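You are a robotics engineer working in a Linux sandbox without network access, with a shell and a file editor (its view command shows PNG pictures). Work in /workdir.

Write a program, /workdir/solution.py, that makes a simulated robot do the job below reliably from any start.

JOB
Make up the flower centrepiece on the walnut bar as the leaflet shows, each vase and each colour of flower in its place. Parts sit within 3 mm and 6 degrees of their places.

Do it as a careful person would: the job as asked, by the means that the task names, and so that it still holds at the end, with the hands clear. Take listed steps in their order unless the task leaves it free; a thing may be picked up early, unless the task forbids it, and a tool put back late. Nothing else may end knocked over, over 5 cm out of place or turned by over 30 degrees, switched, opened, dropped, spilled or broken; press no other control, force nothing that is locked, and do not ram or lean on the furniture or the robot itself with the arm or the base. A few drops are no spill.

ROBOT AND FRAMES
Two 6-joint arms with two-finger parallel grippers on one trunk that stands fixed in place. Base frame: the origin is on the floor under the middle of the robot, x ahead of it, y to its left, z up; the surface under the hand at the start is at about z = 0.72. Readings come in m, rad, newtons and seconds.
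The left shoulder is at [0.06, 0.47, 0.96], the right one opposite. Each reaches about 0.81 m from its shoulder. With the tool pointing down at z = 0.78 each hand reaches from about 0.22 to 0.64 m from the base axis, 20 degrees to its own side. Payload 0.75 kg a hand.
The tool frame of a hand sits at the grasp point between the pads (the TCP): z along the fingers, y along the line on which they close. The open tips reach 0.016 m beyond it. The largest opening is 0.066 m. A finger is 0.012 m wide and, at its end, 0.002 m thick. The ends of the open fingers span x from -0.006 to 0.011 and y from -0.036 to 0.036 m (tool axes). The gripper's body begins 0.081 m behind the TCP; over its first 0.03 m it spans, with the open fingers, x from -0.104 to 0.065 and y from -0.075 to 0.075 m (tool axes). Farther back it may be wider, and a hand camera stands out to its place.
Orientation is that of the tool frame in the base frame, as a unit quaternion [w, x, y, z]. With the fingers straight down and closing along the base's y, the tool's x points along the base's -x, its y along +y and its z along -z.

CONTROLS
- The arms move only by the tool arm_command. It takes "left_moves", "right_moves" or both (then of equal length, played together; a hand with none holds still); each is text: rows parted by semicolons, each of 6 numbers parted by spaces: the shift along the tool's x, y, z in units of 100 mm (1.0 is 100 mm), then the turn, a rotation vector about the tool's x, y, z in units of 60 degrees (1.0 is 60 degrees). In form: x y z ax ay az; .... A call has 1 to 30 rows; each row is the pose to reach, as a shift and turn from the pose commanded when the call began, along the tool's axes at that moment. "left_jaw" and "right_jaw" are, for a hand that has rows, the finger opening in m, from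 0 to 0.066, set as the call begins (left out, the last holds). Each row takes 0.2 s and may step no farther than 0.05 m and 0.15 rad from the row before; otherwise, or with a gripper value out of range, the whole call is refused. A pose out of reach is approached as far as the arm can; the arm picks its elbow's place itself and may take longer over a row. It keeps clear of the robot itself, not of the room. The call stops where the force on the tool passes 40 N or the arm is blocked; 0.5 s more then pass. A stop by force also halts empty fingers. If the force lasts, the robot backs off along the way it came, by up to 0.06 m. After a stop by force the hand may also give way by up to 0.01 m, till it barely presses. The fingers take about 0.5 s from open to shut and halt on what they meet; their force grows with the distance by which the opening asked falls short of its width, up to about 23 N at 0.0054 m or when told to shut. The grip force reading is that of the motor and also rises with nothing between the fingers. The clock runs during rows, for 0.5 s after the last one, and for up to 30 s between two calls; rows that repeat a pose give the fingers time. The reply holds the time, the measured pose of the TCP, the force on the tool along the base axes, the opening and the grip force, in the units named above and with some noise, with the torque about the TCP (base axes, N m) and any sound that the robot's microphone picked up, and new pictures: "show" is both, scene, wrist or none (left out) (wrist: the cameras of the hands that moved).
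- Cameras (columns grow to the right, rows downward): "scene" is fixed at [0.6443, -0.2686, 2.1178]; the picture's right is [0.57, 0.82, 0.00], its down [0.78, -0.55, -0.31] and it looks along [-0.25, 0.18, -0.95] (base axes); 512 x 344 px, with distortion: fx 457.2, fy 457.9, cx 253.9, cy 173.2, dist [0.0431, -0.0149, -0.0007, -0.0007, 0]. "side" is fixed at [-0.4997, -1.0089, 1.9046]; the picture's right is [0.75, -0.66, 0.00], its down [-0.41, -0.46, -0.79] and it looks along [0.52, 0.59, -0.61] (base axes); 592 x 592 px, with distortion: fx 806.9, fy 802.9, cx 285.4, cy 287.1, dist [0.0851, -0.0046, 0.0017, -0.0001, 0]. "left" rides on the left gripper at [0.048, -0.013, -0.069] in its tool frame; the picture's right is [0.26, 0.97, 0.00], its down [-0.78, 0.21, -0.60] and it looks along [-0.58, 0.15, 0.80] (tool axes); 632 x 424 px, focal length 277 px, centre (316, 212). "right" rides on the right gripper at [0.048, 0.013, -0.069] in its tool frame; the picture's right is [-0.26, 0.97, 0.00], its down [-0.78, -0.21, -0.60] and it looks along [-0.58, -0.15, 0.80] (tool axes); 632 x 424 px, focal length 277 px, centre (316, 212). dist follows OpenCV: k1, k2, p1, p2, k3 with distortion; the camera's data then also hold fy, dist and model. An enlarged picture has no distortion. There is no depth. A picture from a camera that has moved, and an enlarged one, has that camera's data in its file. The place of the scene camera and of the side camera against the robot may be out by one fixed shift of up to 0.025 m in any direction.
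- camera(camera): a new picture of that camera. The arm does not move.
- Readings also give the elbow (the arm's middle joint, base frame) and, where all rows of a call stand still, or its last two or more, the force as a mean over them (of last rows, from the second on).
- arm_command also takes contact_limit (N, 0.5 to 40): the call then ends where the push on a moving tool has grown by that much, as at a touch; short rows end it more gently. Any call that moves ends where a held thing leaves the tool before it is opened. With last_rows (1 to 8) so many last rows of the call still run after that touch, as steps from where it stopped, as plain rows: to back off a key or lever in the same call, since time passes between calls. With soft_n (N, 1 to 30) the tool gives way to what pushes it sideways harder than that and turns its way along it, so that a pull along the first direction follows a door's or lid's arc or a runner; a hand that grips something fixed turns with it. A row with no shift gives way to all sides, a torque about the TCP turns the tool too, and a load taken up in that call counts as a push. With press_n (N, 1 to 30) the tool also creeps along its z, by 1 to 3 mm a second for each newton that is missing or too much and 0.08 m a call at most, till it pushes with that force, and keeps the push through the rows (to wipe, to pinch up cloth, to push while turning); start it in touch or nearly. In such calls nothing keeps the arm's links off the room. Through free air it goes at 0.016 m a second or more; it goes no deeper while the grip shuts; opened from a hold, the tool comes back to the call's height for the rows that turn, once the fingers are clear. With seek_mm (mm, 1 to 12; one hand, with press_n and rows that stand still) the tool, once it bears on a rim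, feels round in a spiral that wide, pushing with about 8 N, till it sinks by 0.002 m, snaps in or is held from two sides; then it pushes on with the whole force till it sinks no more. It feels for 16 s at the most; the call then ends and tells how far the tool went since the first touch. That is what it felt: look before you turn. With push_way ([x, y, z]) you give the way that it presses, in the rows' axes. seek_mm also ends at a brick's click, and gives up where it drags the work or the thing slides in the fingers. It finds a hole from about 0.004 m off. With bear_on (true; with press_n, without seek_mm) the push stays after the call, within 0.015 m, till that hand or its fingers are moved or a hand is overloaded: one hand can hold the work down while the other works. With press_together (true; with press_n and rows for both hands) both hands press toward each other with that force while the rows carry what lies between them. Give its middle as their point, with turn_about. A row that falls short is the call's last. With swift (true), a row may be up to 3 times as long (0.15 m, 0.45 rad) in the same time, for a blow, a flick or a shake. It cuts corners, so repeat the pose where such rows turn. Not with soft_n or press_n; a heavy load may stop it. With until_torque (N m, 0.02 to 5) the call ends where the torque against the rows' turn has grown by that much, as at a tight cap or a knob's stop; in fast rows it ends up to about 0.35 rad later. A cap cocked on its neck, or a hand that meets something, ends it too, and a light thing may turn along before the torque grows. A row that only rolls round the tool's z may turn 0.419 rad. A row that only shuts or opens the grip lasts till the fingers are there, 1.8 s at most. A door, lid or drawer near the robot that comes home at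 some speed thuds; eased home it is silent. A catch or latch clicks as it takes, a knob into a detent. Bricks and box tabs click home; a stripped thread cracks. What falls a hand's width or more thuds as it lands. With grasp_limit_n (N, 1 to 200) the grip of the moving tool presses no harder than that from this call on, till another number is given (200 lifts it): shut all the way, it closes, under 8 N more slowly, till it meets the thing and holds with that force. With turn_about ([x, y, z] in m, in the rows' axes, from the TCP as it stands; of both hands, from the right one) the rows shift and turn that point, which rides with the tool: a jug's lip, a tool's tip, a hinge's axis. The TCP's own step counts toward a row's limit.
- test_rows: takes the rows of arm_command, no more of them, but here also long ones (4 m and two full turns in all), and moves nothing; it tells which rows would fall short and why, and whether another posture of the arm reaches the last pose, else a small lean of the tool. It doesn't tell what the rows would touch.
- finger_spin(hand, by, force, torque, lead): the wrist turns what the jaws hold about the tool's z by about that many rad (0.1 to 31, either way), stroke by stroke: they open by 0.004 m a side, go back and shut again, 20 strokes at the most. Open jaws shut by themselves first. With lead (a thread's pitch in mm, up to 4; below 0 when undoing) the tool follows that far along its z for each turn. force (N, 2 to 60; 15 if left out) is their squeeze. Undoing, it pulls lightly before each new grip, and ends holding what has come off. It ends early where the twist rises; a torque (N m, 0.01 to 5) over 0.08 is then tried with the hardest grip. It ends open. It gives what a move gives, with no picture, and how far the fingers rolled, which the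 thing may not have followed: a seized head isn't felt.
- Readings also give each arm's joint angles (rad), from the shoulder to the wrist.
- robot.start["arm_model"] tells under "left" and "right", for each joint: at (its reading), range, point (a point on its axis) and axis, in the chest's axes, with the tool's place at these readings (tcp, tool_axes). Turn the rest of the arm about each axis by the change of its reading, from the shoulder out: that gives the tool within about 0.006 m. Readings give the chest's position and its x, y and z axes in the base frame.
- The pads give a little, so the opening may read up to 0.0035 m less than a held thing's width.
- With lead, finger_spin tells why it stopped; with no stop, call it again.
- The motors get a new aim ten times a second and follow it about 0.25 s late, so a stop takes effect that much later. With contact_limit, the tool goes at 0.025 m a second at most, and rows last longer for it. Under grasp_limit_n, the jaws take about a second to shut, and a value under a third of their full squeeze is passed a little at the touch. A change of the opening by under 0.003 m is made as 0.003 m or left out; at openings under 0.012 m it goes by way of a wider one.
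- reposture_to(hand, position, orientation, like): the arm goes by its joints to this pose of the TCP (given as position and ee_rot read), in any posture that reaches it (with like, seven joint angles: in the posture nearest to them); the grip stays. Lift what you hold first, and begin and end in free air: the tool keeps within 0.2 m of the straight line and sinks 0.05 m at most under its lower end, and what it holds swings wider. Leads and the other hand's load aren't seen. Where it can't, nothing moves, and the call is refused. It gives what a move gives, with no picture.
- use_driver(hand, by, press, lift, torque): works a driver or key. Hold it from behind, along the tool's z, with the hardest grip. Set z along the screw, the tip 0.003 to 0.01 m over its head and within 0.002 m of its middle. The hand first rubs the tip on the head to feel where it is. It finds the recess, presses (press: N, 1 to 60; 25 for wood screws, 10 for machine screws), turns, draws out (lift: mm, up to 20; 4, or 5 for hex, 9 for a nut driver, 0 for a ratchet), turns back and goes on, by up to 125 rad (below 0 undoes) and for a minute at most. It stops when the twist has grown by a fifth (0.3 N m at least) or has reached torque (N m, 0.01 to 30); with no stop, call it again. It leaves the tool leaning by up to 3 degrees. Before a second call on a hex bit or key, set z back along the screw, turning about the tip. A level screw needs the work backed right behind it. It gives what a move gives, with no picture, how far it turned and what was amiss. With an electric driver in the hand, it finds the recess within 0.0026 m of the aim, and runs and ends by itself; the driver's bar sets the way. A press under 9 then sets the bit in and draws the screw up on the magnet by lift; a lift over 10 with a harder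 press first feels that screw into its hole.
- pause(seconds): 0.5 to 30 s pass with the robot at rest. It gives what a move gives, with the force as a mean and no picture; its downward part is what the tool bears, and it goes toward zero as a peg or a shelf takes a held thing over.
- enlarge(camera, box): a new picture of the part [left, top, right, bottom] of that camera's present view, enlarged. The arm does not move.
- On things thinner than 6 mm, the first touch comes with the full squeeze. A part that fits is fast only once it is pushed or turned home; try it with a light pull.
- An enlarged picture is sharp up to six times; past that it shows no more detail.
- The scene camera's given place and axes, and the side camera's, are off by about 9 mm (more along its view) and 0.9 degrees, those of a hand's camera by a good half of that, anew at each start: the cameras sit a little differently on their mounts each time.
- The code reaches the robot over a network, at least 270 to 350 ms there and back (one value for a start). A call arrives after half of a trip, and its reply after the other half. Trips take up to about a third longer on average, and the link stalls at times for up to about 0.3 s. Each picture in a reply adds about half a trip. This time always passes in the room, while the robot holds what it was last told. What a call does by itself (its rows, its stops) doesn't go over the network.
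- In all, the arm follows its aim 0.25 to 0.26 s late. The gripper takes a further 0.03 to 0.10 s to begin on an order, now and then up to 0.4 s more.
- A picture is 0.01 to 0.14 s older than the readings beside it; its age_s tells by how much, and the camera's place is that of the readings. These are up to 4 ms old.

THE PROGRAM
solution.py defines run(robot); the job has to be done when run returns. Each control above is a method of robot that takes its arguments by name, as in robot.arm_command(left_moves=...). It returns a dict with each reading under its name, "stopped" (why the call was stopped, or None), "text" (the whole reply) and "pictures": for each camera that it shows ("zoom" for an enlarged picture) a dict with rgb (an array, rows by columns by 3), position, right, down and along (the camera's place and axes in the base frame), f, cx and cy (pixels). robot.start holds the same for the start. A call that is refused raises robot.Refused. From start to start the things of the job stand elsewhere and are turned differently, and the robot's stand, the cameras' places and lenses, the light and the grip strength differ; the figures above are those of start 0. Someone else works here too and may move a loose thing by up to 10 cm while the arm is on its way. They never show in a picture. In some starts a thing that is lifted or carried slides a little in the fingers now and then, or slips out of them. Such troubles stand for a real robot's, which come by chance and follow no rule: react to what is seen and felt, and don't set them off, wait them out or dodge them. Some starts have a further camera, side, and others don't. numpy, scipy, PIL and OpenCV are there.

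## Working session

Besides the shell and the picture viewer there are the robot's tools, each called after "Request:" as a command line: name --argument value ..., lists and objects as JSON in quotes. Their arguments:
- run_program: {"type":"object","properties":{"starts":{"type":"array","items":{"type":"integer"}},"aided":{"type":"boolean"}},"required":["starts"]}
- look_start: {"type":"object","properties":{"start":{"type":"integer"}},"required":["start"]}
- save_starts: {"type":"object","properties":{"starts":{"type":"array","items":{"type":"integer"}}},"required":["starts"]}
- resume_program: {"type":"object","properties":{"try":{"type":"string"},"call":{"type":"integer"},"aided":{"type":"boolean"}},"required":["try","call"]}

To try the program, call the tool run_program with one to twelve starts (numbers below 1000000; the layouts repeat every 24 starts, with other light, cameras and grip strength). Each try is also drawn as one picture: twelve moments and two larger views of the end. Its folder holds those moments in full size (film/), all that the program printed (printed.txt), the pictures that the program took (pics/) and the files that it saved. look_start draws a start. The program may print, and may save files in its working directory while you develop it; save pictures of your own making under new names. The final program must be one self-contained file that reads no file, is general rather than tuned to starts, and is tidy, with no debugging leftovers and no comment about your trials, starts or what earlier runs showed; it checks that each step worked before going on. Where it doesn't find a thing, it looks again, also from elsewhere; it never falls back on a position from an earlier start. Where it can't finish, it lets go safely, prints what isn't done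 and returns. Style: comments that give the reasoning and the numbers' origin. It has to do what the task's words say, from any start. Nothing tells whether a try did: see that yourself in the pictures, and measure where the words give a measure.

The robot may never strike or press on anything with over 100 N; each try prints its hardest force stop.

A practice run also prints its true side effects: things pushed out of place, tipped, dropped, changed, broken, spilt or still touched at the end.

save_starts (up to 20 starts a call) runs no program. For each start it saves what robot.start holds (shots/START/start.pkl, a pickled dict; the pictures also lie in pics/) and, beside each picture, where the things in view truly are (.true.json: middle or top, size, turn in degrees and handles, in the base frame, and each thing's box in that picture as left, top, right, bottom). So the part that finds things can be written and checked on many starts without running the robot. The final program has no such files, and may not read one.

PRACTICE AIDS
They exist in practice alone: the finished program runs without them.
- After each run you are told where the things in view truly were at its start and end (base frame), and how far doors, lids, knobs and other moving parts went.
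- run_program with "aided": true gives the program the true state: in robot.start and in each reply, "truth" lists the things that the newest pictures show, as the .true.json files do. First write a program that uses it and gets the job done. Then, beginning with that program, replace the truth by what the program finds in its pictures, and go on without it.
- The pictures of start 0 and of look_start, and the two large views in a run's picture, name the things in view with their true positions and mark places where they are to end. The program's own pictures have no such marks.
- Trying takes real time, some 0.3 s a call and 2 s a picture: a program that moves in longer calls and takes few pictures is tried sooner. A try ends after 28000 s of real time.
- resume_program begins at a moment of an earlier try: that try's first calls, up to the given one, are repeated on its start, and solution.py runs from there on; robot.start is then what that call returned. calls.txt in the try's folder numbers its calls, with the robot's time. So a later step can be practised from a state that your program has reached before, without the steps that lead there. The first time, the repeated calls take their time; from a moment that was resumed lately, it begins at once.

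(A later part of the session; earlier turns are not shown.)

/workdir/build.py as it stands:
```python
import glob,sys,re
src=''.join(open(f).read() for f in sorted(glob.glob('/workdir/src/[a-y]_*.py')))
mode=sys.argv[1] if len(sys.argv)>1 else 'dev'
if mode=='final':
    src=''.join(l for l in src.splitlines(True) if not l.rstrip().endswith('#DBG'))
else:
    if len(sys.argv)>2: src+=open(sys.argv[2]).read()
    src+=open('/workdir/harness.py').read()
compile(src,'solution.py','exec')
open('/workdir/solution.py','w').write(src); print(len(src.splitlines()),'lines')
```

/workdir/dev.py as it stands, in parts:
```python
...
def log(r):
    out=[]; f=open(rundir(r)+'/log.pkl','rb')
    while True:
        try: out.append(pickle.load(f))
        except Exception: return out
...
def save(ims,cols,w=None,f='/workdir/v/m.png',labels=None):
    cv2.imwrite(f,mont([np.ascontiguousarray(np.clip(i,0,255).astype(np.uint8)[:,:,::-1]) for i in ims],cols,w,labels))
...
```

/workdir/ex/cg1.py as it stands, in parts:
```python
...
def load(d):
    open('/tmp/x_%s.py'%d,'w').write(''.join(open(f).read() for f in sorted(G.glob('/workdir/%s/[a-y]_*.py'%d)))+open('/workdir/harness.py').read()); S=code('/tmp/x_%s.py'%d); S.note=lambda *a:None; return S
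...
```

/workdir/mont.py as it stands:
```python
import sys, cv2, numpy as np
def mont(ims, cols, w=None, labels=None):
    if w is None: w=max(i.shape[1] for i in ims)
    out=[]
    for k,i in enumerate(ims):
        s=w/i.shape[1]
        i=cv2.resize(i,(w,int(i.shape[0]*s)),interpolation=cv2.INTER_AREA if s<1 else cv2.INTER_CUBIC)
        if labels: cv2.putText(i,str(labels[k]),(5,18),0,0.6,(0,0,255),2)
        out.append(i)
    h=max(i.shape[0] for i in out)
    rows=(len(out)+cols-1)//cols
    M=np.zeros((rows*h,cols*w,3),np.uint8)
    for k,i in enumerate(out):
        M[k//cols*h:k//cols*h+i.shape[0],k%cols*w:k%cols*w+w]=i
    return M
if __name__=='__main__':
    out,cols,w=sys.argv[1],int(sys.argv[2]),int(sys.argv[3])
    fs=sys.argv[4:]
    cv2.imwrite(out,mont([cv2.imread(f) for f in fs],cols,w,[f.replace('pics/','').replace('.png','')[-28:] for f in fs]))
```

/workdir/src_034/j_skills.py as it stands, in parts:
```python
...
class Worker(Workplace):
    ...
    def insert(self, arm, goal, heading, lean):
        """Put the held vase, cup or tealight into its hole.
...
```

View /workdir/v/m.png

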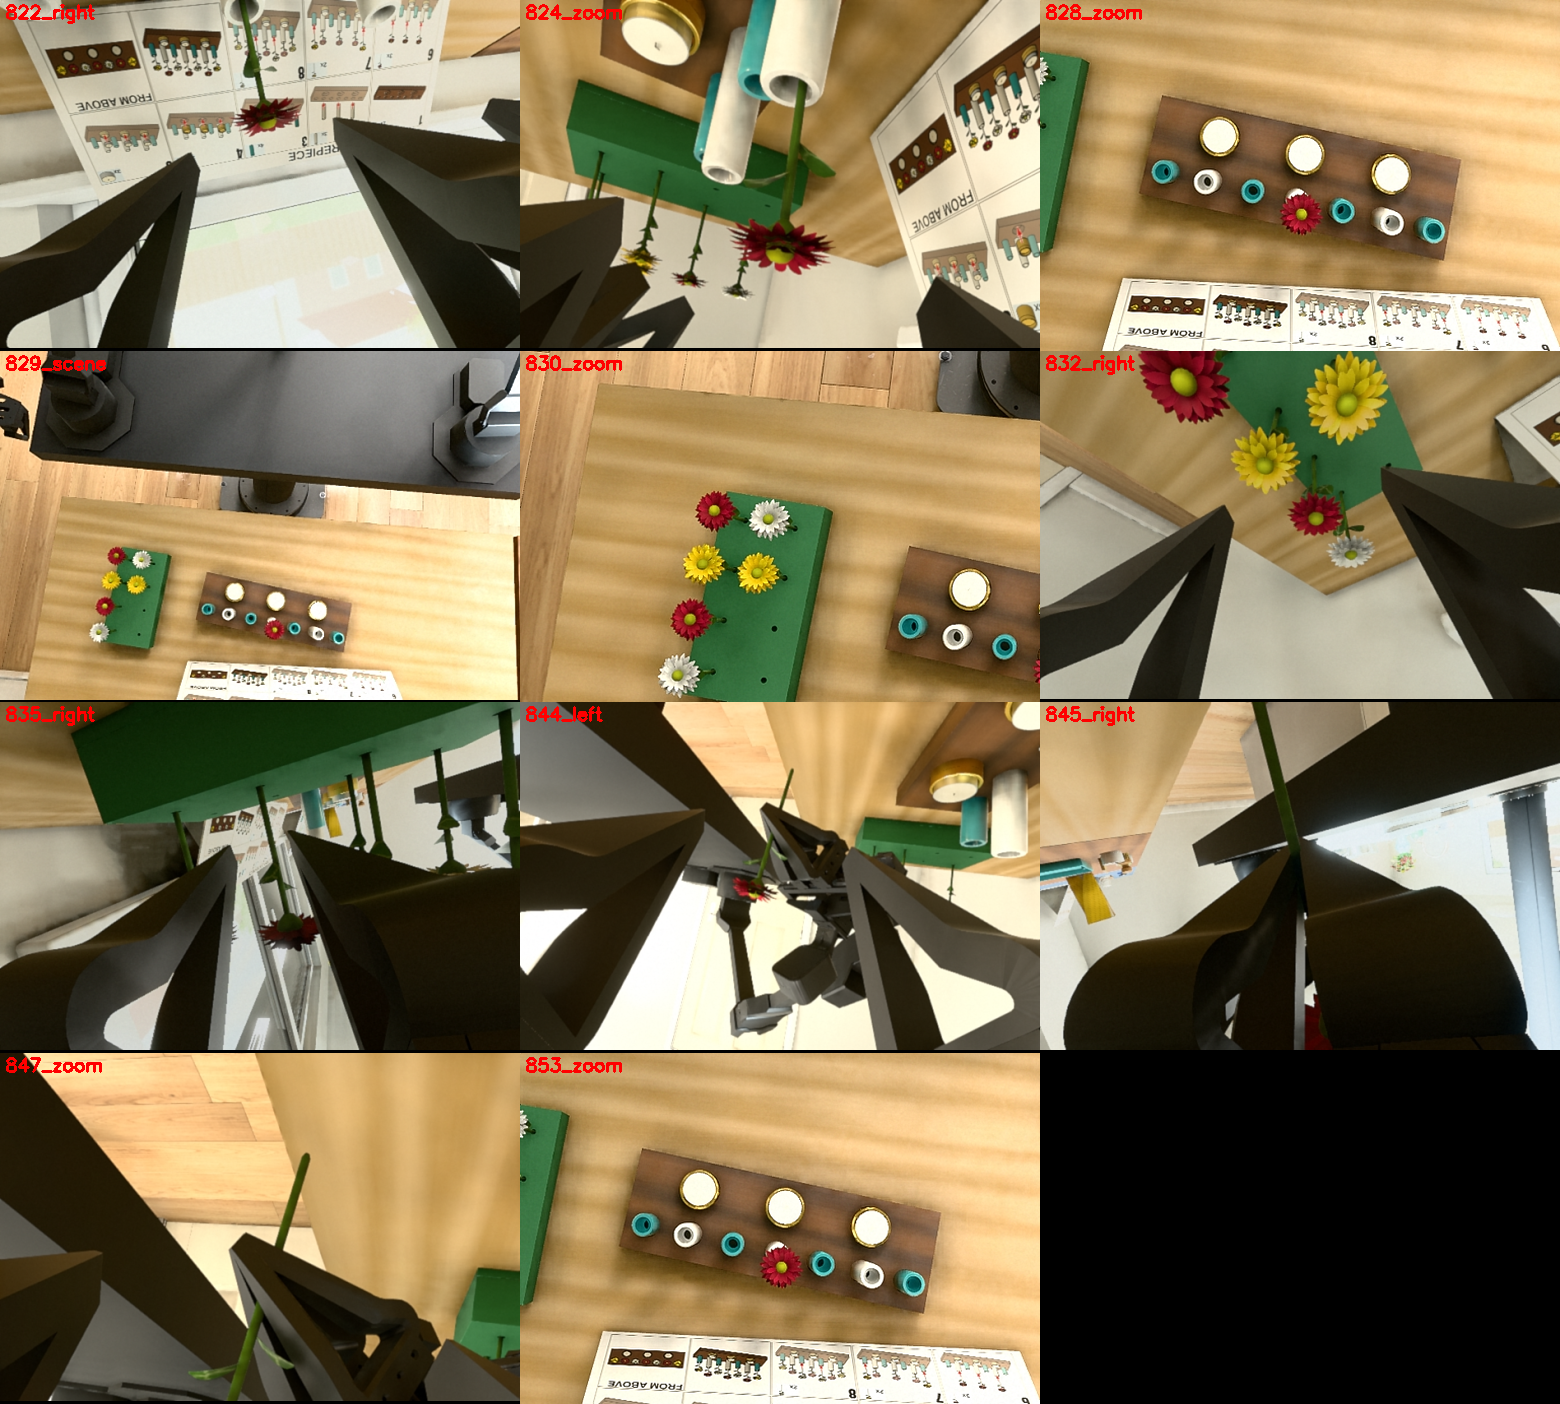

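```bash
cd /workdir && sed -n 783,800p runs/034_start135/calls.txt; cp solution.py final_034.py; python3 build.py dev; cat harness.py | head -70
```

```text
783 1892.4 s arm_command
784 1895.5 s arm_command
785 1904.0 s arm_command
786 1911.0 s arm_command
787 1912.9 s arm_command
788 1913.9 s arm_command
789 1915.2 s arm_command
790 1916.7 s pause
791 1917.0 s enlarge
792 1919.1 s arm_command
793 1925.9 s arm_command
794 1927.8 s arm_command
795 1934.7 s arm_command
796 1937.7 s arm_command
797 1938.1 s enlarge
798 1938.9 s camera
799 1939.7 s enlarge
800 1941.3 s camera
2807 lines


# ---- development harness (not part of the final program) ----
import pickle as _pk, time as _tm, traceback as _tb
np.set_printoptions(precision=4, suppress=True, linewidth=200)
_S = {'n': 0, 'f': None, 't': 0, 'pics': {}, 'snaps': None}
def note(*a):
    s = '[%d %.0fs] ' % (_S['n'], _S['t']) + ' '.join(('%.4f' % x if isinstance(x, float) else str(x)) for x in a)
    if _S['f']: _S['f'].write(s + '\n'); _S['f'].flush()
    else: print(s)
def _pack(r):
    d = dict(r); d['pictures'] = {c: dict(p, rgb=cv2.imencode('.png', np.asarray(p['rgb']), [cv2.IMWRITE_PNG_COMPRESSION, 1])[1]) for c, p in (r.get('pictures') or {}).items()}
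    return d
class _Logged:
    def __init__(s, robot):
        s.r = robot; s.start = robot.start; s.Refused = robot.Refused; s.f = open('log.pkl', 'wb'); _pk.dump(('start', {}, _pack(s.start)), s.f)
    def __getattr__(s, name):
        def call(**k):
            _S['n'] += 1
            try: r = getattr(s.r, name)(**k)
            except s.Refused as e:
                _pk.dump((name, k, {'refused': str(e)}), s.f); s.f.flush(); note('REFUSED', name, e); raise
            _S['pics'].update({id(p['rgb']): (_S['n'], c, p['rgb'].shape) for c, p in (r.get('pictures') or {}).items()})
            _S['t'] = r.get('time', _S['t']); _pk.dump((name, k, _pack(r)), s.f); s.f.flush(); return r
        return call
_run = run
def run(robot):
    _S['f'] = open('notes.txt', 'w'); _S['snaps'] = open('snaps.pkl', 'wb'); t0 = _tm.time()
    try: _run(_Logged(robot))
    except Exception:
        note(_tb.format_exc()); print('CRASH', _tb.format_exc()[-300:])
    if 'truth' in robot.start:
        T = robot.camera(camera='scene')['truth']; b = [t for t in T if 'bar' in t['name']]
        if b:
            B = Bar(*b[0]['centre'][:2], np.radians(b[0]['yaw'])); o = []
            for t in T:
                if t is not b[0]:
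                    c = np.array(t['centre']); d = [norm((c - B.socket(i))[:2]) for i in range(10)]; i = int(np.argmin(d))
                    if 'chrys' in t['name'] or d[i] > .003 or t['tilt'] > 2: o.append('%s%d:%.0f/%d' % (t['name'][:2], i, 1000 * d[i], t['tilt']))
            note('TRUTH', len(T), ' '.join(sorted(o)))
    note('END real %.0f s cpu %.0f s' % (_tm.time() - t0, _tm.process_time()))
def dump(job):
    v = job.view; d = dict(v.__dict__, smooth=None, rgb=np.clip(v.rgb, 0, 255).astype(np.uint8))
    _pk.dump((d, job.bar.place, [a.calibration for a in job.arms], job.camera.correction), open('ov.pkl', 'wb'))
import io as _io
class _Out(_pk.Pickler):
    def persistent_id(s, o):
        if isinstance(o, type) and globals().get(o.__name__) is o and o.__module__ not in ('builtins',) and not o.__module__.startswith(('scipy', 'numpy')): return ('cls', o.__name__)
        if isinstance(o, _Logged): return ('robot',)
        if isinstance(o, np.ndarray) and o.ndim == 3 and o.size > 50000:
            k = _S['pics'].get(id(o))
            if not k and _S.get('keep') and o.shape[1] > 1000 and any(o is v.rgb for v in _S['keep']): return ('png', cv2.imencode('.png', np.clip(o, 0, 255).astype(np.uint8))[1].tobytes())
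            return ('img',) + (k[:2] if k and o.dtype == np.uint8 else (None, None))
class _In(_pk.Unpickler):
    robot = None; images = None
    def persistent_load(s, k):
        if k[0] == 'cls': return globals()[k[1]]
        if k[0] == 'robot': return s.robot
        if k[0] == 'png': return cv2.imdecode(np.frombuffer(k[1], np.uint8), 1)
        return s.images(*k[1:]) if s.images and k[1] is not None else np.zeros((424, 632, 3), np.uint8)
def snap(tag, *a):
    if not _S['snaps']: return
    _S['keep'] = [v for v in a if isinstance(v, View)]
    b = _io.BytesIO(); _Out(b).dump(a); _pk.dump((_S['n'], tag, b.getvalue()), _S['snaps']); _S['snaps'].flush()
def unsnap(b, robot=None, images=None):
    u = _In(_io.BytesIO(b)); u.robot, u.images = robot, images; return u.load()
```

```bash
cd /workdir && cat > ex/ends.py <<'E'
"""last scene enlargement of the bar in each try of a run"""
import sys,json; sys.path.insert(0,'/workdir')
from dev import *
ims=[];lab=[]
for r in sorted(glob.glob('/workdir/runs/%s_*'%sys.argv[1])):
    fs=sorted(glob.glob(r+'/pics/*_zoom.json'),key=lambda f:int(os.path.basename(f).split('_')[0]))
    fs=[f for f in fs if json.load(open(f))['position'][2]>1.5]
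    im=cv2.imread(fs[-1][:-5]+'.png') 
    sc=sorted(glob.glob(r+'/film/*.png'))[-1]; im=cv2.imread(sc)
    ims.append(im[:,:,::-1]); lab.append(r[-3:])
save(ims,int(os.environ.get('C',3)),int(os.environ.get('W',520)),labels=lab)
E
python3 ex/ends.py 034
```

```text
(no output)
```

View /workdir/v/m.png

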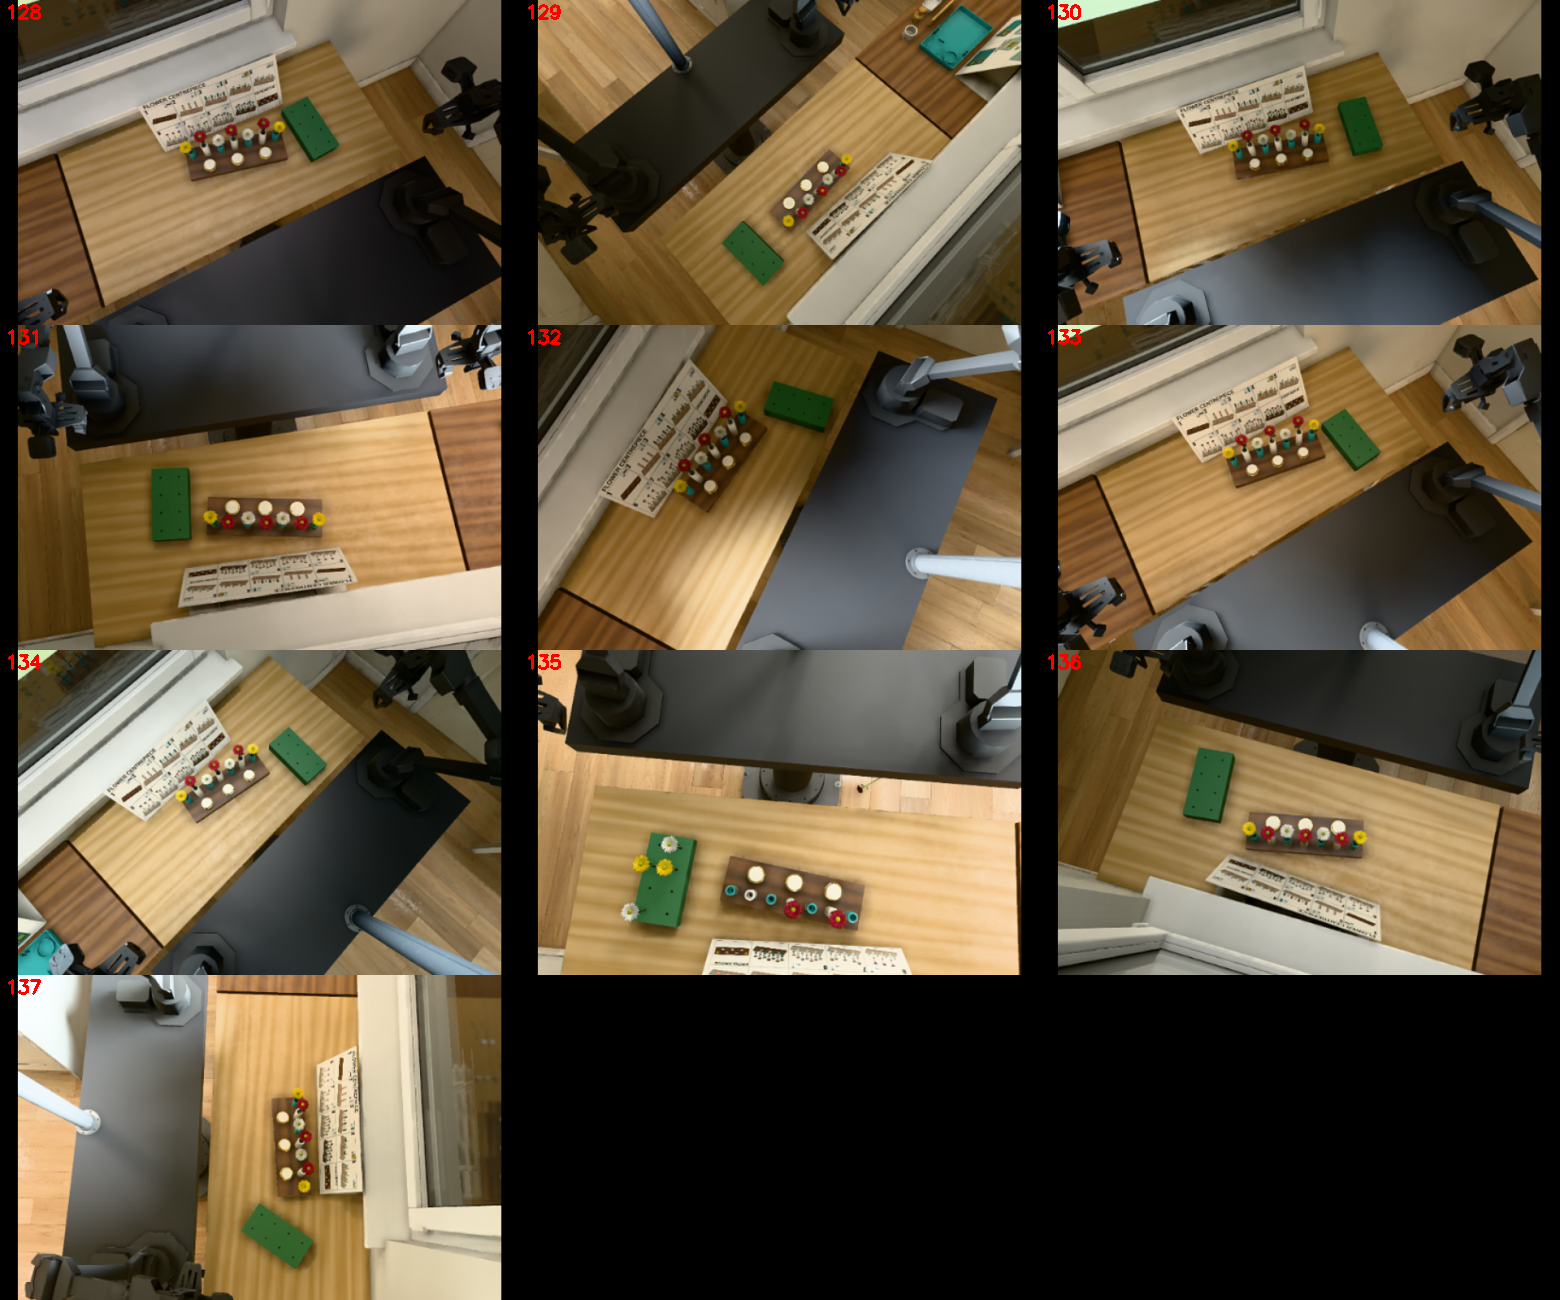

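```bash
cd /workdir && cat > ex/gw.py <<'E'
"""grip widths while shut below 6 mm"""
import sys; sys.path.insert(0,'/workdir')
from dev import *
import pickle
for r in sorted(sum([glob.glob('/workdir/runs/%s_*'%a) for a in sys.argv[1:]],[])):
    if not os.path.exists(r+'/log.pkl'): continue
    f=open(r+'/log.pkl','rb'); cur={'left':[], 'right':[]}; out=[]; n=-1
    while True:
        try: name,k,rep=pickle.load(f)
        except Exception: break
        n+=1
        for s in cur:
            w=rep.get(s+'_grip_width')
            if w is None: continue
            if w<.006: cur[s].append((n,w,rep.get(s+'_grasp_force')))
            elif cur[s]:
                a=np.array(cur[s]); out.append('%s%d n%d %.1f/%.1f/%.1f F%.0f'%(s[0],a[0,0],len(a),*(1000*np.percentile(a[:,1],[0,50,100])),np.median(a[:,2]))); cur[s]=[]
    print(r[-12:],' | '.join(out))
E
python3 ex/gw.py 031 032 033
```

```text
/031_start88 r933 n21 2.4/2.4/2.4 F28
/031_start89 r1023 n21 2.5/2.5/2.5 F33
/031_start90 r1002 n19 2.3/2.7/2.7 F28 | r1245 n23 2.7/2.7/2.7 F28
/031_start91 r918 n20 2.6/2.6/2.6 F24
/031_start92 l543 n1 0.0/0.0/0.0 F16 | r642 n1 0.0/0.0/0.0 F15 | r1002 n20 2.5/2.8/2.8 F22
/031_start93 r971 n18 2.0/2.4/2.7 F28 | r1183 n12 2.7/2.7/2.7 F28
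/031_start94 r1012 n20 2.5/2.7/2.7 F22
/031_start95 r1009 n20 2.5/2.5/2.5 F33 | r1176 n20 2.5/2.5/2.5 F33
/031_start96 r626 n1 0.0/0.0/0.0 F23 | r998 n19 2.3/2.5/2.5 F31
/031_start97 r1045 n19 2.2/2.6/2.6 F32
032_start100 r892 n19 2.6/2.6/2.6 F33 | r1093 n8 2.3/2.4/2.6 F33
032_start101 r732 n21 2.3/2.7/2.7 F29 | r1001 n21 2.5/2.5/2.5 F29 | r1139 n19 2.5/2.5/2.5 F29
032_start102 r976 n20 2.3/2.5/2.5 F33
032_start103 r796 n21 2.2/2.5/2.5 F33 | r943 n18 2.5/2.5/2.5 F33 | l1071 n21 2.5/2.5/2.5 F33 | l1108 n39 2.5/2.5/2.9 F33 | l1193 n36 2.5/2.5/2.5 F33
032_start104 r801 n17 2.5/2.5/2.5 F33 | r899 n18 2.5/2.5/2.5 F33 | r1022 n20 2.5/2.5/2.5 F33
032_start105 r840 n17 2.3/2.7/2.7 F22 | r933 n18 2.7/2.7/2.7 F22 | r1065 n18 2.7/2.7/2.7 F22
032_start106 l622 n1 0.0/0.0/0.0 F18 | r793 n24 2.6/2.6/2.6 F25 | r897 n18 2.6/2.6/2.6 F25 | r1026 n21 2.6/2.6/2.6 F25
032_start107 r778 n16 2.5/2.5/2.5 F33 | r920 n18 2.5/2.5/2.5 F33
/032_start98 r922 n18 2.5/2.5/2.5 F33 | r1075 n20 2.4/2.4/2.4 F33
/032_start99 r990 n21 2.5/2.5/2.8 F25
033_start108 r805 n18 2.4/2.4/2.4 F33 | r920 n18 2.2/2.4/2.4 F33 | r1015 n18 2.2/2.4/2.4 F33
033_start109 r687 n1 0.0/0.0/0.0 F24 | r883 n1 0.0/0.0/0.0 F24 | r934 n24 2.3/2.3/2.3 F32
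033_start110 r579 n1 0.0/0.0/0.0 F19 | r754 n1 0.0/0.0/0.0 F18 | r877 n20 2.8/2.8/2.8 F24 | r997 n21 2.8/2.8/2.8 F24 | r1103 n26 2.8/2.8/2.8 F24
033_start111 r857 n16 2.3/2.5/2.5 F33 | r987 n19 2.5/2.5/2.5 F33 | r1143 n22 2.3/2.5/2.5 F33
033_start112 l132 n1 0.0/0.0/0.0 F26 | r552 n1 0.0/0.0/0.0 F26 | r973 n19 2.4/2.4/2.4 F33
033_start113 r867 n20 2.3/2.3/2.3 F33
033_start114 r783 n1 0.0/0.0/0.0 F23 | r966 n20 2.2/2.2/2.2 F33
033_start118 r1189 n19 2.3/2.3/2.3 F31
033_start121 r935 n1 0.0/0.0/0.0 F15 | r1339 n20 2.4/2.5/2.5 F27 | r1473 n28 2.5/2.5/2.5 F27
033_start127 r851 n22 2.2/2.2/2.5 F33 | l877 n1 0.0/0.0/0.0 F26 | r910 n20 2.5/2.5/2.5 F33 | r1156 n18 2.5/2.5/2.5 F33 | r1281 n20 2.5/2.5/2.5 F33
```

Request:
run_program --starts '[135,142,145,151]' --aided true

```text
start 135: the program ran to its end; ended at 2710 s after 1131 calls; force stops 0; side effects: none; picture: runs/035_start135/film.png
truly, at the start (base frame, m): walnut bar middle [0.506, 0.02, 0.735], turned -97.0 degrees; short bud vase middle [0.519, 0.371, 0.757], turned -61.0 degrees; chrysanthemum middle [0.473, -0.293, 0.795], turned -94.0 degrees; tall bud vase middle [0.614, 0.386, 0.772], turned -97.0 degrees; chrysanthemum middle [0.526, -0.355, 0.795], turned -94.0 degrees; short bud vase middle [0.463, 0.391, 0.757], turned -69.0 degrees; chrysanthemum middle [0.417, -0.289, 0.795], turned -94.0 degrees; tall bud vase middle [0.516, 0.323, 0.772], turned -102.0 degrees; chrysanthemum middle [0.412, -0.347, 0.795], turned -94.0 degrees; short bud vase middle [0.579, 0.263, 0.757], turned -60.0 degrees; chrysanthemum middle [0.583, -0.359, 0.795], turned -94.0 degrees; tall bud vase middle [0.467, 0.315, 0.772], turned -100.0 degrees; chrysanthemum middle [0.587, -0.301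, 0.795], turned -94.0 degrees; short bud vase middle [0.472, 0.255, 0.757], turned -94.0 degrees; chrysanthemum middle [0.469, -0.351, 0.795], turned -94.0 degrees; candle cup middle [0.373, 0.098, 0.737], turned -100.0 degrees
truly, at the end (base frame, m): walnut bar middle [0.506, 0.02, 0.735], turned -97.0 degrees; short bud vase middle [0.552, 0.172, 0.769], turned 115.0 degrees; chrysanthemum middle [0.509, -0.14, 0.811], turned 142.0 degrees; tall bud vase middle [0.52, -0.087, 0.784], turned -125.0 degrees; chrysanthemum middle [0.55, 0.119, 0.841], turned 13.0 degrees; short bud vase middle [0.54, 0.069, 0.769], turned 21.0 degrees; chrysanthemum middle [0.522, -0.033, 0.811], turned -39.0 degrees; tall bud vase middle [0.546, 0.121, 0.784], turned -3.0 degrees; chrysanthemum middle [0.537, 0.018, 0.841], turned -115.0 degrees; short bud vase middle [0.514, -0.138, 0.769], turned -127.0 degrees; chrysanthemum middle [0.535, 0.068, 0.811], turned 45.0 degrees; tall bud vase middle [0.533, 0.016, 0.784], turned -56.0 degrees; chrysanthemum middle [0.525, -0.086, 0.841], turned -31.0 degrees; short bud vase middle [0.527, -0.034, 0.769], turned -15.0 degrees; chrysanthemum middle [0.549, 0.176, 0.811], turned -64.0 degrees; candle cup middle [0.481, 0.022, 0.749], turned -124.0 degrees
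The centrepiece is made up.

start 142: the program ran to its end; ended at 2962 s after 1285 calls; force stops 0; side effects: none; picture: runs/035_start142/film.png
truly, at the start (base frame, m): walnut bar middle [0.635, -0.1, 0.735], turned -101.0 degrees; short bud vase middle [0.517, 0.203, 0.757], turned -127.0 degrees; chrysanthemum middle [0.555, -0.41, 0.795], turned -66.0 degrees; tall bud vase middle [0.74, 0.279, 0.772], turned -78.0 degrees; chrysanthemum middle [0.631, -0.44, 0.795], turned -66.0 degrees; short bud vase middle [0.517, 0.289, 0.757], turned -71.0 degrees; chrysanthemum middle [0.503, -0.434, 0.795], turned -66.0 degrees; tall bud vase middle [0.573, 0.214, 0.772], turned -72.0 degrees; chrysanthemum middle [0.526, -0.487, 0.795], turned -66.0 degrees; short bud vase middle [0.66, 0.271, 0.757], turned -70.0 degrees; chrysanthemum middle [0.683, -0.417, 0.795], turned -66.0 degrees; tall bud vase middle [0.644, 0.135, 0.772], turned -85.0 degrees; chrysanthemum middle [0.659, -0.364, 0.795], turned -66.0 degrees; short bud vase middle [0.699, 0.159, 0.757], turned -98.0 degrees; chrysanthemum middle [0.579, -0.463, 0.795], turned -66.0 degrees; candle cup middle [0.425, -0.033, 0.737], turned -60.0 degrees
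truly, at the end (base frame, m): walnut bar middle [0.595, -0.096, 0.735], turned -98.0 degrees; short bud vase middle [0.644, 0.055, 0.769], turned 165.0 degrees; chrysanthemum middle [0.642, 0.059, 0.811], turned 78.0 degrees; tall bud vase middle [0.609, -0.203, 0.784], turned 176.0 degrees; chrysanthemum middle [0.613, -0.202, 0.841], turned -92.0 degrees; short bud vase middle [0.63, -0.048, 0.769], turned -172.0 degrees; chrysanthemum middle [0.611, -0.151, 0.811], turned 8.0 degrees; tall bud vase middle [0.637, 0.004, 0.784], turned 1.0 degrees; chrysanthemum middle [0.627, -0.1, 0.841], turned -130.0 degrees; short bud vase middle [0.616, -0.151, 0.769], turned 141.0 degrees; chrysanthemum middle [0.625, -0.049, 0.811], turned -116.0 degrees; tall bud vase middle [0.623, -0.1, 0.784], turned -121.0 degrees; chrysanthemum middle [0.642, 0.005, 0.841], turned -5.0 degrees; short bud vase middle [0.601, -0.254, 0.769], turned -78.0 degrees; chrysanthemum middle [0.597, -0.257, 0.811], turned -30.0 degrees; candle cup middle [0.585, 0.011, 0.749], turned -89.0 degrees
The centrepiece is made up.

start 145: the program ran to its end; ended at 3024 s after 1278 calls; force stops 0; side effects: none; picture: runs/035_start145/film.png
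truly, at the start (base frame, m): walnut bar middle [0.604, -0.077, 0.735], turned -95.0 degrees; short bud vase middle [0.705, 0.286, 0.757], turned -113.0 degrees; chrysanthemum middle [0.527, -0.386, 0.795], turned -99.0 degrees; tall bud vase middle [0.625, 0.332, 0.772], turned -66.0 degrees; chrysanthemum middle [0.574, -0.452, 0.795], turned -99.0 degrees; short bud vase middle [0.507, 0.335, 0.757], turned -85.0 degrees; chrysanthemum middle [0.471, -0.377, 0.795], turned -99.0 degrees; tall bud vase middle [0.605, 0.205, 0.772], turned -82.0 degrees; chrysanthemum middle [0.462, -0.434, 0.795], turned -99.0 degrees; short bud vase middle [0.557, 0.262, 0.757], turned -70.0 degrees; chrysanthemum middle [0.63, -0.461, 0.795], turned -99.0 degrees; tall bud vase middle [0.756, 0.194, 0.772], turned -118.0 degrees; chrysanthemum middle [0.64, -0.404, 0.795], turned -99.0 degrees; short bud vase middle [0.651, 0.148, 0.757], turned -101.0 degrees; chrysanthemum middle [0.518, -0.443, 0.795], turned -99.0 degrees; candle cup middle [0.48, -0.007, 0.737], turned -72.0 degrees
truly, at the end (base frame, m): walnut bar middle [0.604, -0.077, 0.735], turned -95.0 degrees; short bud vase middle [0.627, -0.131, 0.769], turned 145.0 degrees; chrysanthemum middle [0.614, -0.238, 0.811], turned -57.0 degrees; tall bud vase middle [0.632, -0.079, 0.784], turned 178.0 degrees; chrysanthemum middle [0.627, -0.182, 0.841], turned -63.0 degrees; short bud vase middle [0.637, -0.027, 0.769], turned 164.0 degrees; chrysanthemum middle [0.632, -0.028, 0.811], turned -15.0 degrees; tall bud vase middle [0.641, 0.025, 0.784], turned -119.0 degrees; chrysanthemum middle [0.636, -0.079, 0.841], turned -119.0 degrees; short bud vase middle [0.645, 0.076, 0.769], turned -105.0 degrees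; chrysanthemum middle [0.623, -0.13, 0.811], turned -48.0 degrees; tall bud vase middle [0.623, -0.183, 0.784], turned 141.0 degrees; chrysanthemum middle [0.645, 0.026, 0.841], turned -8.0 degrees; short bud vase middle [0.618, -0.235, 0.769], turned 175.0 degrees; chrysanthemum middle [0.643, 0.08, 0.811], turned -13.0 degrees; candle cup middle [0.588, 0.029, 0.749], turned -40.0 degrees
The centrepiece is made up.

start 151: the program ran to its end; ended at 2804 s after 1233 calls; force stops 0; side effects: none; picture: runs/035_start151/film.png
truly, at the start (base frame, m): walnut bar middle [0.585, -0.029, 0.735], turned -101.0 degrees; short bud vase middle [0.668, 0.313, 0.757], turned -114.0 degrees; chrysanthemum middle [0.507, -0.327, 0.795], turned -119.0 degrees; tall bud vase middle [0.747, 0.308, 0.772], turned -116.0 degrees; chrysanthemum middle [0.529, -0.405, 0.795], turned -119.0 degrees; short bud vase middle [0.553, 0.38, 0.757], turned -107.0 degrees; chrysanthemum middle [0.457, -0.299, 0.795], turned -119.0 degrees; tall bud vase middle [0.53, 0.272, 0.772], turned -88.0 degrees; chrysanthemum middle [0.429, -0.35, 0.795], turned -119.0 degrees; short bud vase middle [0.634, 0.244, 0.757], turned -94.0 degrees; chrysanthemum middle [0.579, -0.432, 0.795], turned -119.0 degrees; tall bud vase middle [0.632, 0.197, 0.772], turned -113.0 degrees; chrysanthemum middle [0.607, -0.381, 0.795], turned -119.0 degrees; short bud vase middle [0.5, 0.205, 0.757], turned -84.0 degrees; chrysanthemum middle [0.479, -0.378, 0.795], turned -119.0 degrees; candle cup middle [0.426, 0.015, 0.737], turned -84.0 degrees
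truly, at the end (base frame, m): walnut bar middle [0.586, -0.029, 0.735], turned -101.0 degrees; short bud vase middle [0.584, -0.188, 0.769], turned -112.0 degrees; chrysanthemum middle [0.579, -0.188, 0.811], turned 129.0 degrees; tall bud vase middle [0.593, -0.136, 0.784], turned 152.0 degrees; chrysanthemum middle [0.637, 0.068, 0.841], turned -4.0 degrees; short bud vase middle [0.623, 0.017, 0.769], turned -166.0 degrees; chrysanthemum middle [0.599, -0.083, 0.811], turned -66.0 degrees; tall bud vase middle [0.633, 0.069, 0.784], turned -37.0 degrees; chrysanthemum middle [0.598, -0.136, 0.841], turned -116.0 degrees; short bud vase middle [0.603, -0.085, 0.769], turned 130.0 degrees; chrysanthemum middle [0.618, 0.017, 0.811], turned -36.0 degrees; tall bud vase middle [0.612, -0.034, 0.784], turned -164.0 degrees; chrysanthemum middle [0.617, -0.033, 0.841], turned -23.0 degrees; short bud vase middle [0.643, 0.12, 0.769], turned -161.0 degrees; chrysanthemum middle [0.638, 0.121, 0.811], turned -42.0 degrees; candle cup middle [0.541, -0.125, 0.749], turned -114.0 degrees
The centrepiece is made up.
```

```bash
cd /workdir; python3 ex/sum.py 035 700; cat > solution.py <<'E'
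def run(robot):
    print(robot.start["text"][-1500:])
    print({k: v for k, v in robot.start.items() if 'grip' in k or 'grasp' in k or k == 'stopped'})
    for _ in range(2):
        r = robot.pause(seconds=0.5)
        print(r["time"], r["right_grip_width"], r["right_grasp_force"])
    robot.camera(camera="left"); robot.camera(camera="right")
E
```

```text
start135 ta1 R@153 ta3 > ta5 R@264 sh0 sh2 sh4 > R@424 sh6 cu7 cu8 cu9 {tealight is not where it was @590} te7 te8 te9 fl3 2.3d H fl1 2.5d fl5 2.4d H fl0 3.5d fl6 4.0d H fl2 2.6d fl4 3.2d <inspect@1050> 3.3d 2.2d 2.5d 2.0d 3.6d 2.3d 3.8d 
   TRUTH 16 ch0:6/3 ch1:4/2 ch2:5/3 ch3:4/2 ch4:6/4 ch5:4/2 ch6:6/4 | 2709s sim, 1815 real
start142 <pull right 0.0420 0.0102 [-0.2 -0.5 -0.7]@86> <pulled [-39.2   5.   54.8]@98> ta1 > ta3 > ta5 sh0 > sh2 > sh4 > sh6 cu7 cu8 cu9 te7 te8 > te9 fl3 2.2d fl1 2.3d fl5 8.6d (0.1 -4.3 0.3 -0.4 8.6 0.9@965) R@965 <reseat 5 ('right', 0.126, 30) -8.0000@965> 8.8d (0.2 -4.2 0.3 -0.3 8.8 0.9@971) fl5 2.2d H fl0 2.8d fl6 2.8d fl2 4.7d R@1129 <reseat 2 ('right', 0.126, 72) -8.0000@1129> 4.6d fl2 3.7d fl4 2.8d <inspect@1203> 2.8d 2.5d 4.5d 2.7d 2.7d 2.0d 2.9d 
   TRUTH 16 ch0:5/3 ch1:5/3 ch2:5/4 ch3:4/3 ch4:5/3 ch5:5/2 ch6:5/3 | 2961s sim, 1862 real
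start145 ta1 > ta3 > ta5 sh0 > R@356 > R@390 sh2 > {short cannot be made out in the fingers @464} R@474 sh4 > sh6 cu7 cu8 cu9 te7 te8 > te9 fl3 2.3d fl1 2.6d fl5 2.6d H fl0 2.5d R@1069 fl6 4.5d R@1091 <reseat 6 ('right', 0.126, 30) 20.0000@1091> 4.5d fl6 3.7d fl2 2.2d fl4 3.0d <inspect@1190> 2.9d 2.6d 2.2d 2.2d 2.7d 2.9d 4.0d 
   TRUTH 16 ch0:5/3 ch1:4/3 ch2:4/2 ch3:4/2 ch4:5/3 ch5:4/3 ch6:5/4 | 3024s sim, 2041 real
start151 ta1 ta3x2@187 > ta5 sh0 sh2 > sh4 > sh6 cu7 cu8 cu9 te7 te8 > te9 fl3 2.2d H fl1 3.4d fl5 2.7d H fl0 2.5d fl6 2.9d H fl2 2.3d fl4 2.8d <inspect@1144> 2.8d 3.6d 2.4d 2.1d 2.9d 2.9d 3.0d 
   TRUTH 16 ch0:6/3 ch1:4/4 ch2:5/2 ch3:4/2 ch4:5/3 ch5:4/3 ch6:5/3 | 2803s sim, 1792 real
```

Request:
resume_program --try "runs/034_start135" --call 789 --aided true

```text
start 135: the program ran to its end; ended at 1919 s after 4 calls; force stops 0; side effects: centre red1 is still touched; picture: runs/036_start135/film.png
truly, at the start (base frame, m): walnut bar middle [0.506, 0.02, 0.735], turned -97.0 degrees; short bud vase middle [0.519, 0.371, 0.757], turned -61.0 degrees; chrysanthemum middle [0.473, -0.293, 0.795], turned -94.0 degrees; tall bud vase middle [0.614, 0.386, 0.772], turned -97.0 degrees; chrysanthemum middle [0.526, -0.355, 0.795], turned -94.0 degrees; short bud vase middle [0.463, 0.391, 0.757], turned -69.0 degrees; chrysanthemum middle [0.417, -0.289, 0.795], turned -94.0 degrees; tall bud vase middle [0.516, 0.323, 0.772], turned -102.0 degrees; chrysanthemum middle [0.412, -0.347, 0.795], turned -94.0 degrees; short bud vase middle [0.579, 0.263, 0.757], turned -60.0 degrees; chrysanthemum middle [0.583, -0.359, 0.795], turned -94.0 degrees; tall bud vase middle [0.467, 0.315, 0.772], turned -100.0 degrees; chrysanthemum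 middle [0.587, -0.301, 0.795], turned -94.0 degrees; short bud vase middle [0.472, 0.255, 0.757], turned -94.0 degrees; chrysanthemum middle [0.469, -0.351, 0.795], turned -94.0 degrees; candle cup middle [0.373, 0.098, 0.737], turned -100.0 degrees
truly, at the end (base frame, m): walnut bar middle [0.506, 0.02, 0.735], turned -97.0 degrees; short bud vase middle [0.527, -0.035, 0.769], turned -126.0 degrees; chrysanthemum middle [0.473, -0.293, 0.795], turned -94.0 degrees; tall bud vase middle [0.52, -0.087, 0.784], turned -125.0 degrees; chrysanthemum middle [0.296, -0.01, 0.861], turned -27.0 degrees; short bud vase middle [0.54, 0.069, 0.769], turned -154.0 degrees; chrysanthemum middle [0.417, -0.289, 0.795], turned -94.0 degrees; tall bud vase middle [0.546, 0.121, 0.784], turned -30.0 degrees; chrysanthemum middle [0.412, -0.347, 0.795], turned -94.0 degrees; short bud vase middle [0.514, -0.138, 0.769], turned -172.0 degrees; chrysanthemum middle [0.583, -0.359, 0.795], turned -94.0 degrees; tall bud vase middle [0.533, 0.017, 0.784], turned -60.0 degrees; chrysanthemum middle [0.538, 0.018, 0.841], turned -21.0 degrees; short bud vase middle [0.552, 0.172, 0.769], turned -98.0 degrees; chrysanthemum middle [0.469, -0.351, 0.795], turned -94.0 degrees; candle cup middle [0.468, -0.08, 0.749], turned -148.0 degrees
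time: 1915.2
left_position: [0.3377, 0.0952, 0.921]
left_ee_rot: [0.219, 0.786, 0.492, -0.304]
left_force: [-1.6, 0.5, 0.1]
left_mean force: [-1.66, 1.18, 0.27]
left_wrist_torque: [0.0, 0.01, 0.04]
left_grip_width: 0.0647
left_grasp_force: 0.0
left_joint angles: [0.641, 0.342, 0.0, 1.782, 0.913, 1.016, -1.888]
left_elbow: [0.1859, 0.3761, 1.223]
right_position: [0.289, -0.0075, 0.8474]
right_ee_rot: [-0.197, 0.813, -0.298, -0.459]
right_force: [0.6, -0.2, 1.0]
right_mean force: [-0.96, -0.78, 0.52]
right_wrist_torque: [-0.03, 0.03, 0.01]
right_grip_width: 0.0
right_grasp_force: 21.2
right_joint angles: [0.77, 0.791, 0.0, 1.429, 1.115, 1.295, -2.22]
right_elbow: [0.243, -0.292, 1.129]
right joints allow a turn about the tool's z of: [5.236, -0.698]
chest position: [0.0002, -0.0001, 0.9599]
chest axes: [[1.0, 0.0, 0.0], [0.0, 1.0, 0.0], [0.0, 0.0, 1.0]]
{'stopped': None, 'left_grip_width': 0.0647, 'left_grasp_force': 0.0, 'right_grip_width': 0.0, 'right_grasp_force': 21.2}
1916.7 0.0 21.1
1918.0 0.0 21.5
```

```bash
cd /workdir; cp final_034.py solution.py; ls runs/036_start135/pics; python3 - <<'E'
import sys; sys.path.insert(0,'/workdir')
from dev import *
r='/workdir/runs/034_start135/pics/'
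a=cv2.imread(r+'845_right.png'); b=cv2.imread(r+'847_zoom.png'); c=cv2.imread(r+'844_left.png'); d=cv2.imread(r+'835_right.png')
g=lambda im:(255*(im/255.)**.5).astype(np.uint8)
ims=[g(cv2.resize(a[80:380,220:520],None,fx=2.5,fy=2.5,interpolation=cv2.INTER_CUBIC)),g(cv2.resize(b[124:424,220:520],None,fx=2.5,fy=2.5,interpolation=cv2.INTER_CUBIC))]
save([i[:,:,::-1] for i in ims],2,750)
E
```

```text
854_right.json
854_right.png
857_left.json
857_left.png
858_right.json
858_right.png
```

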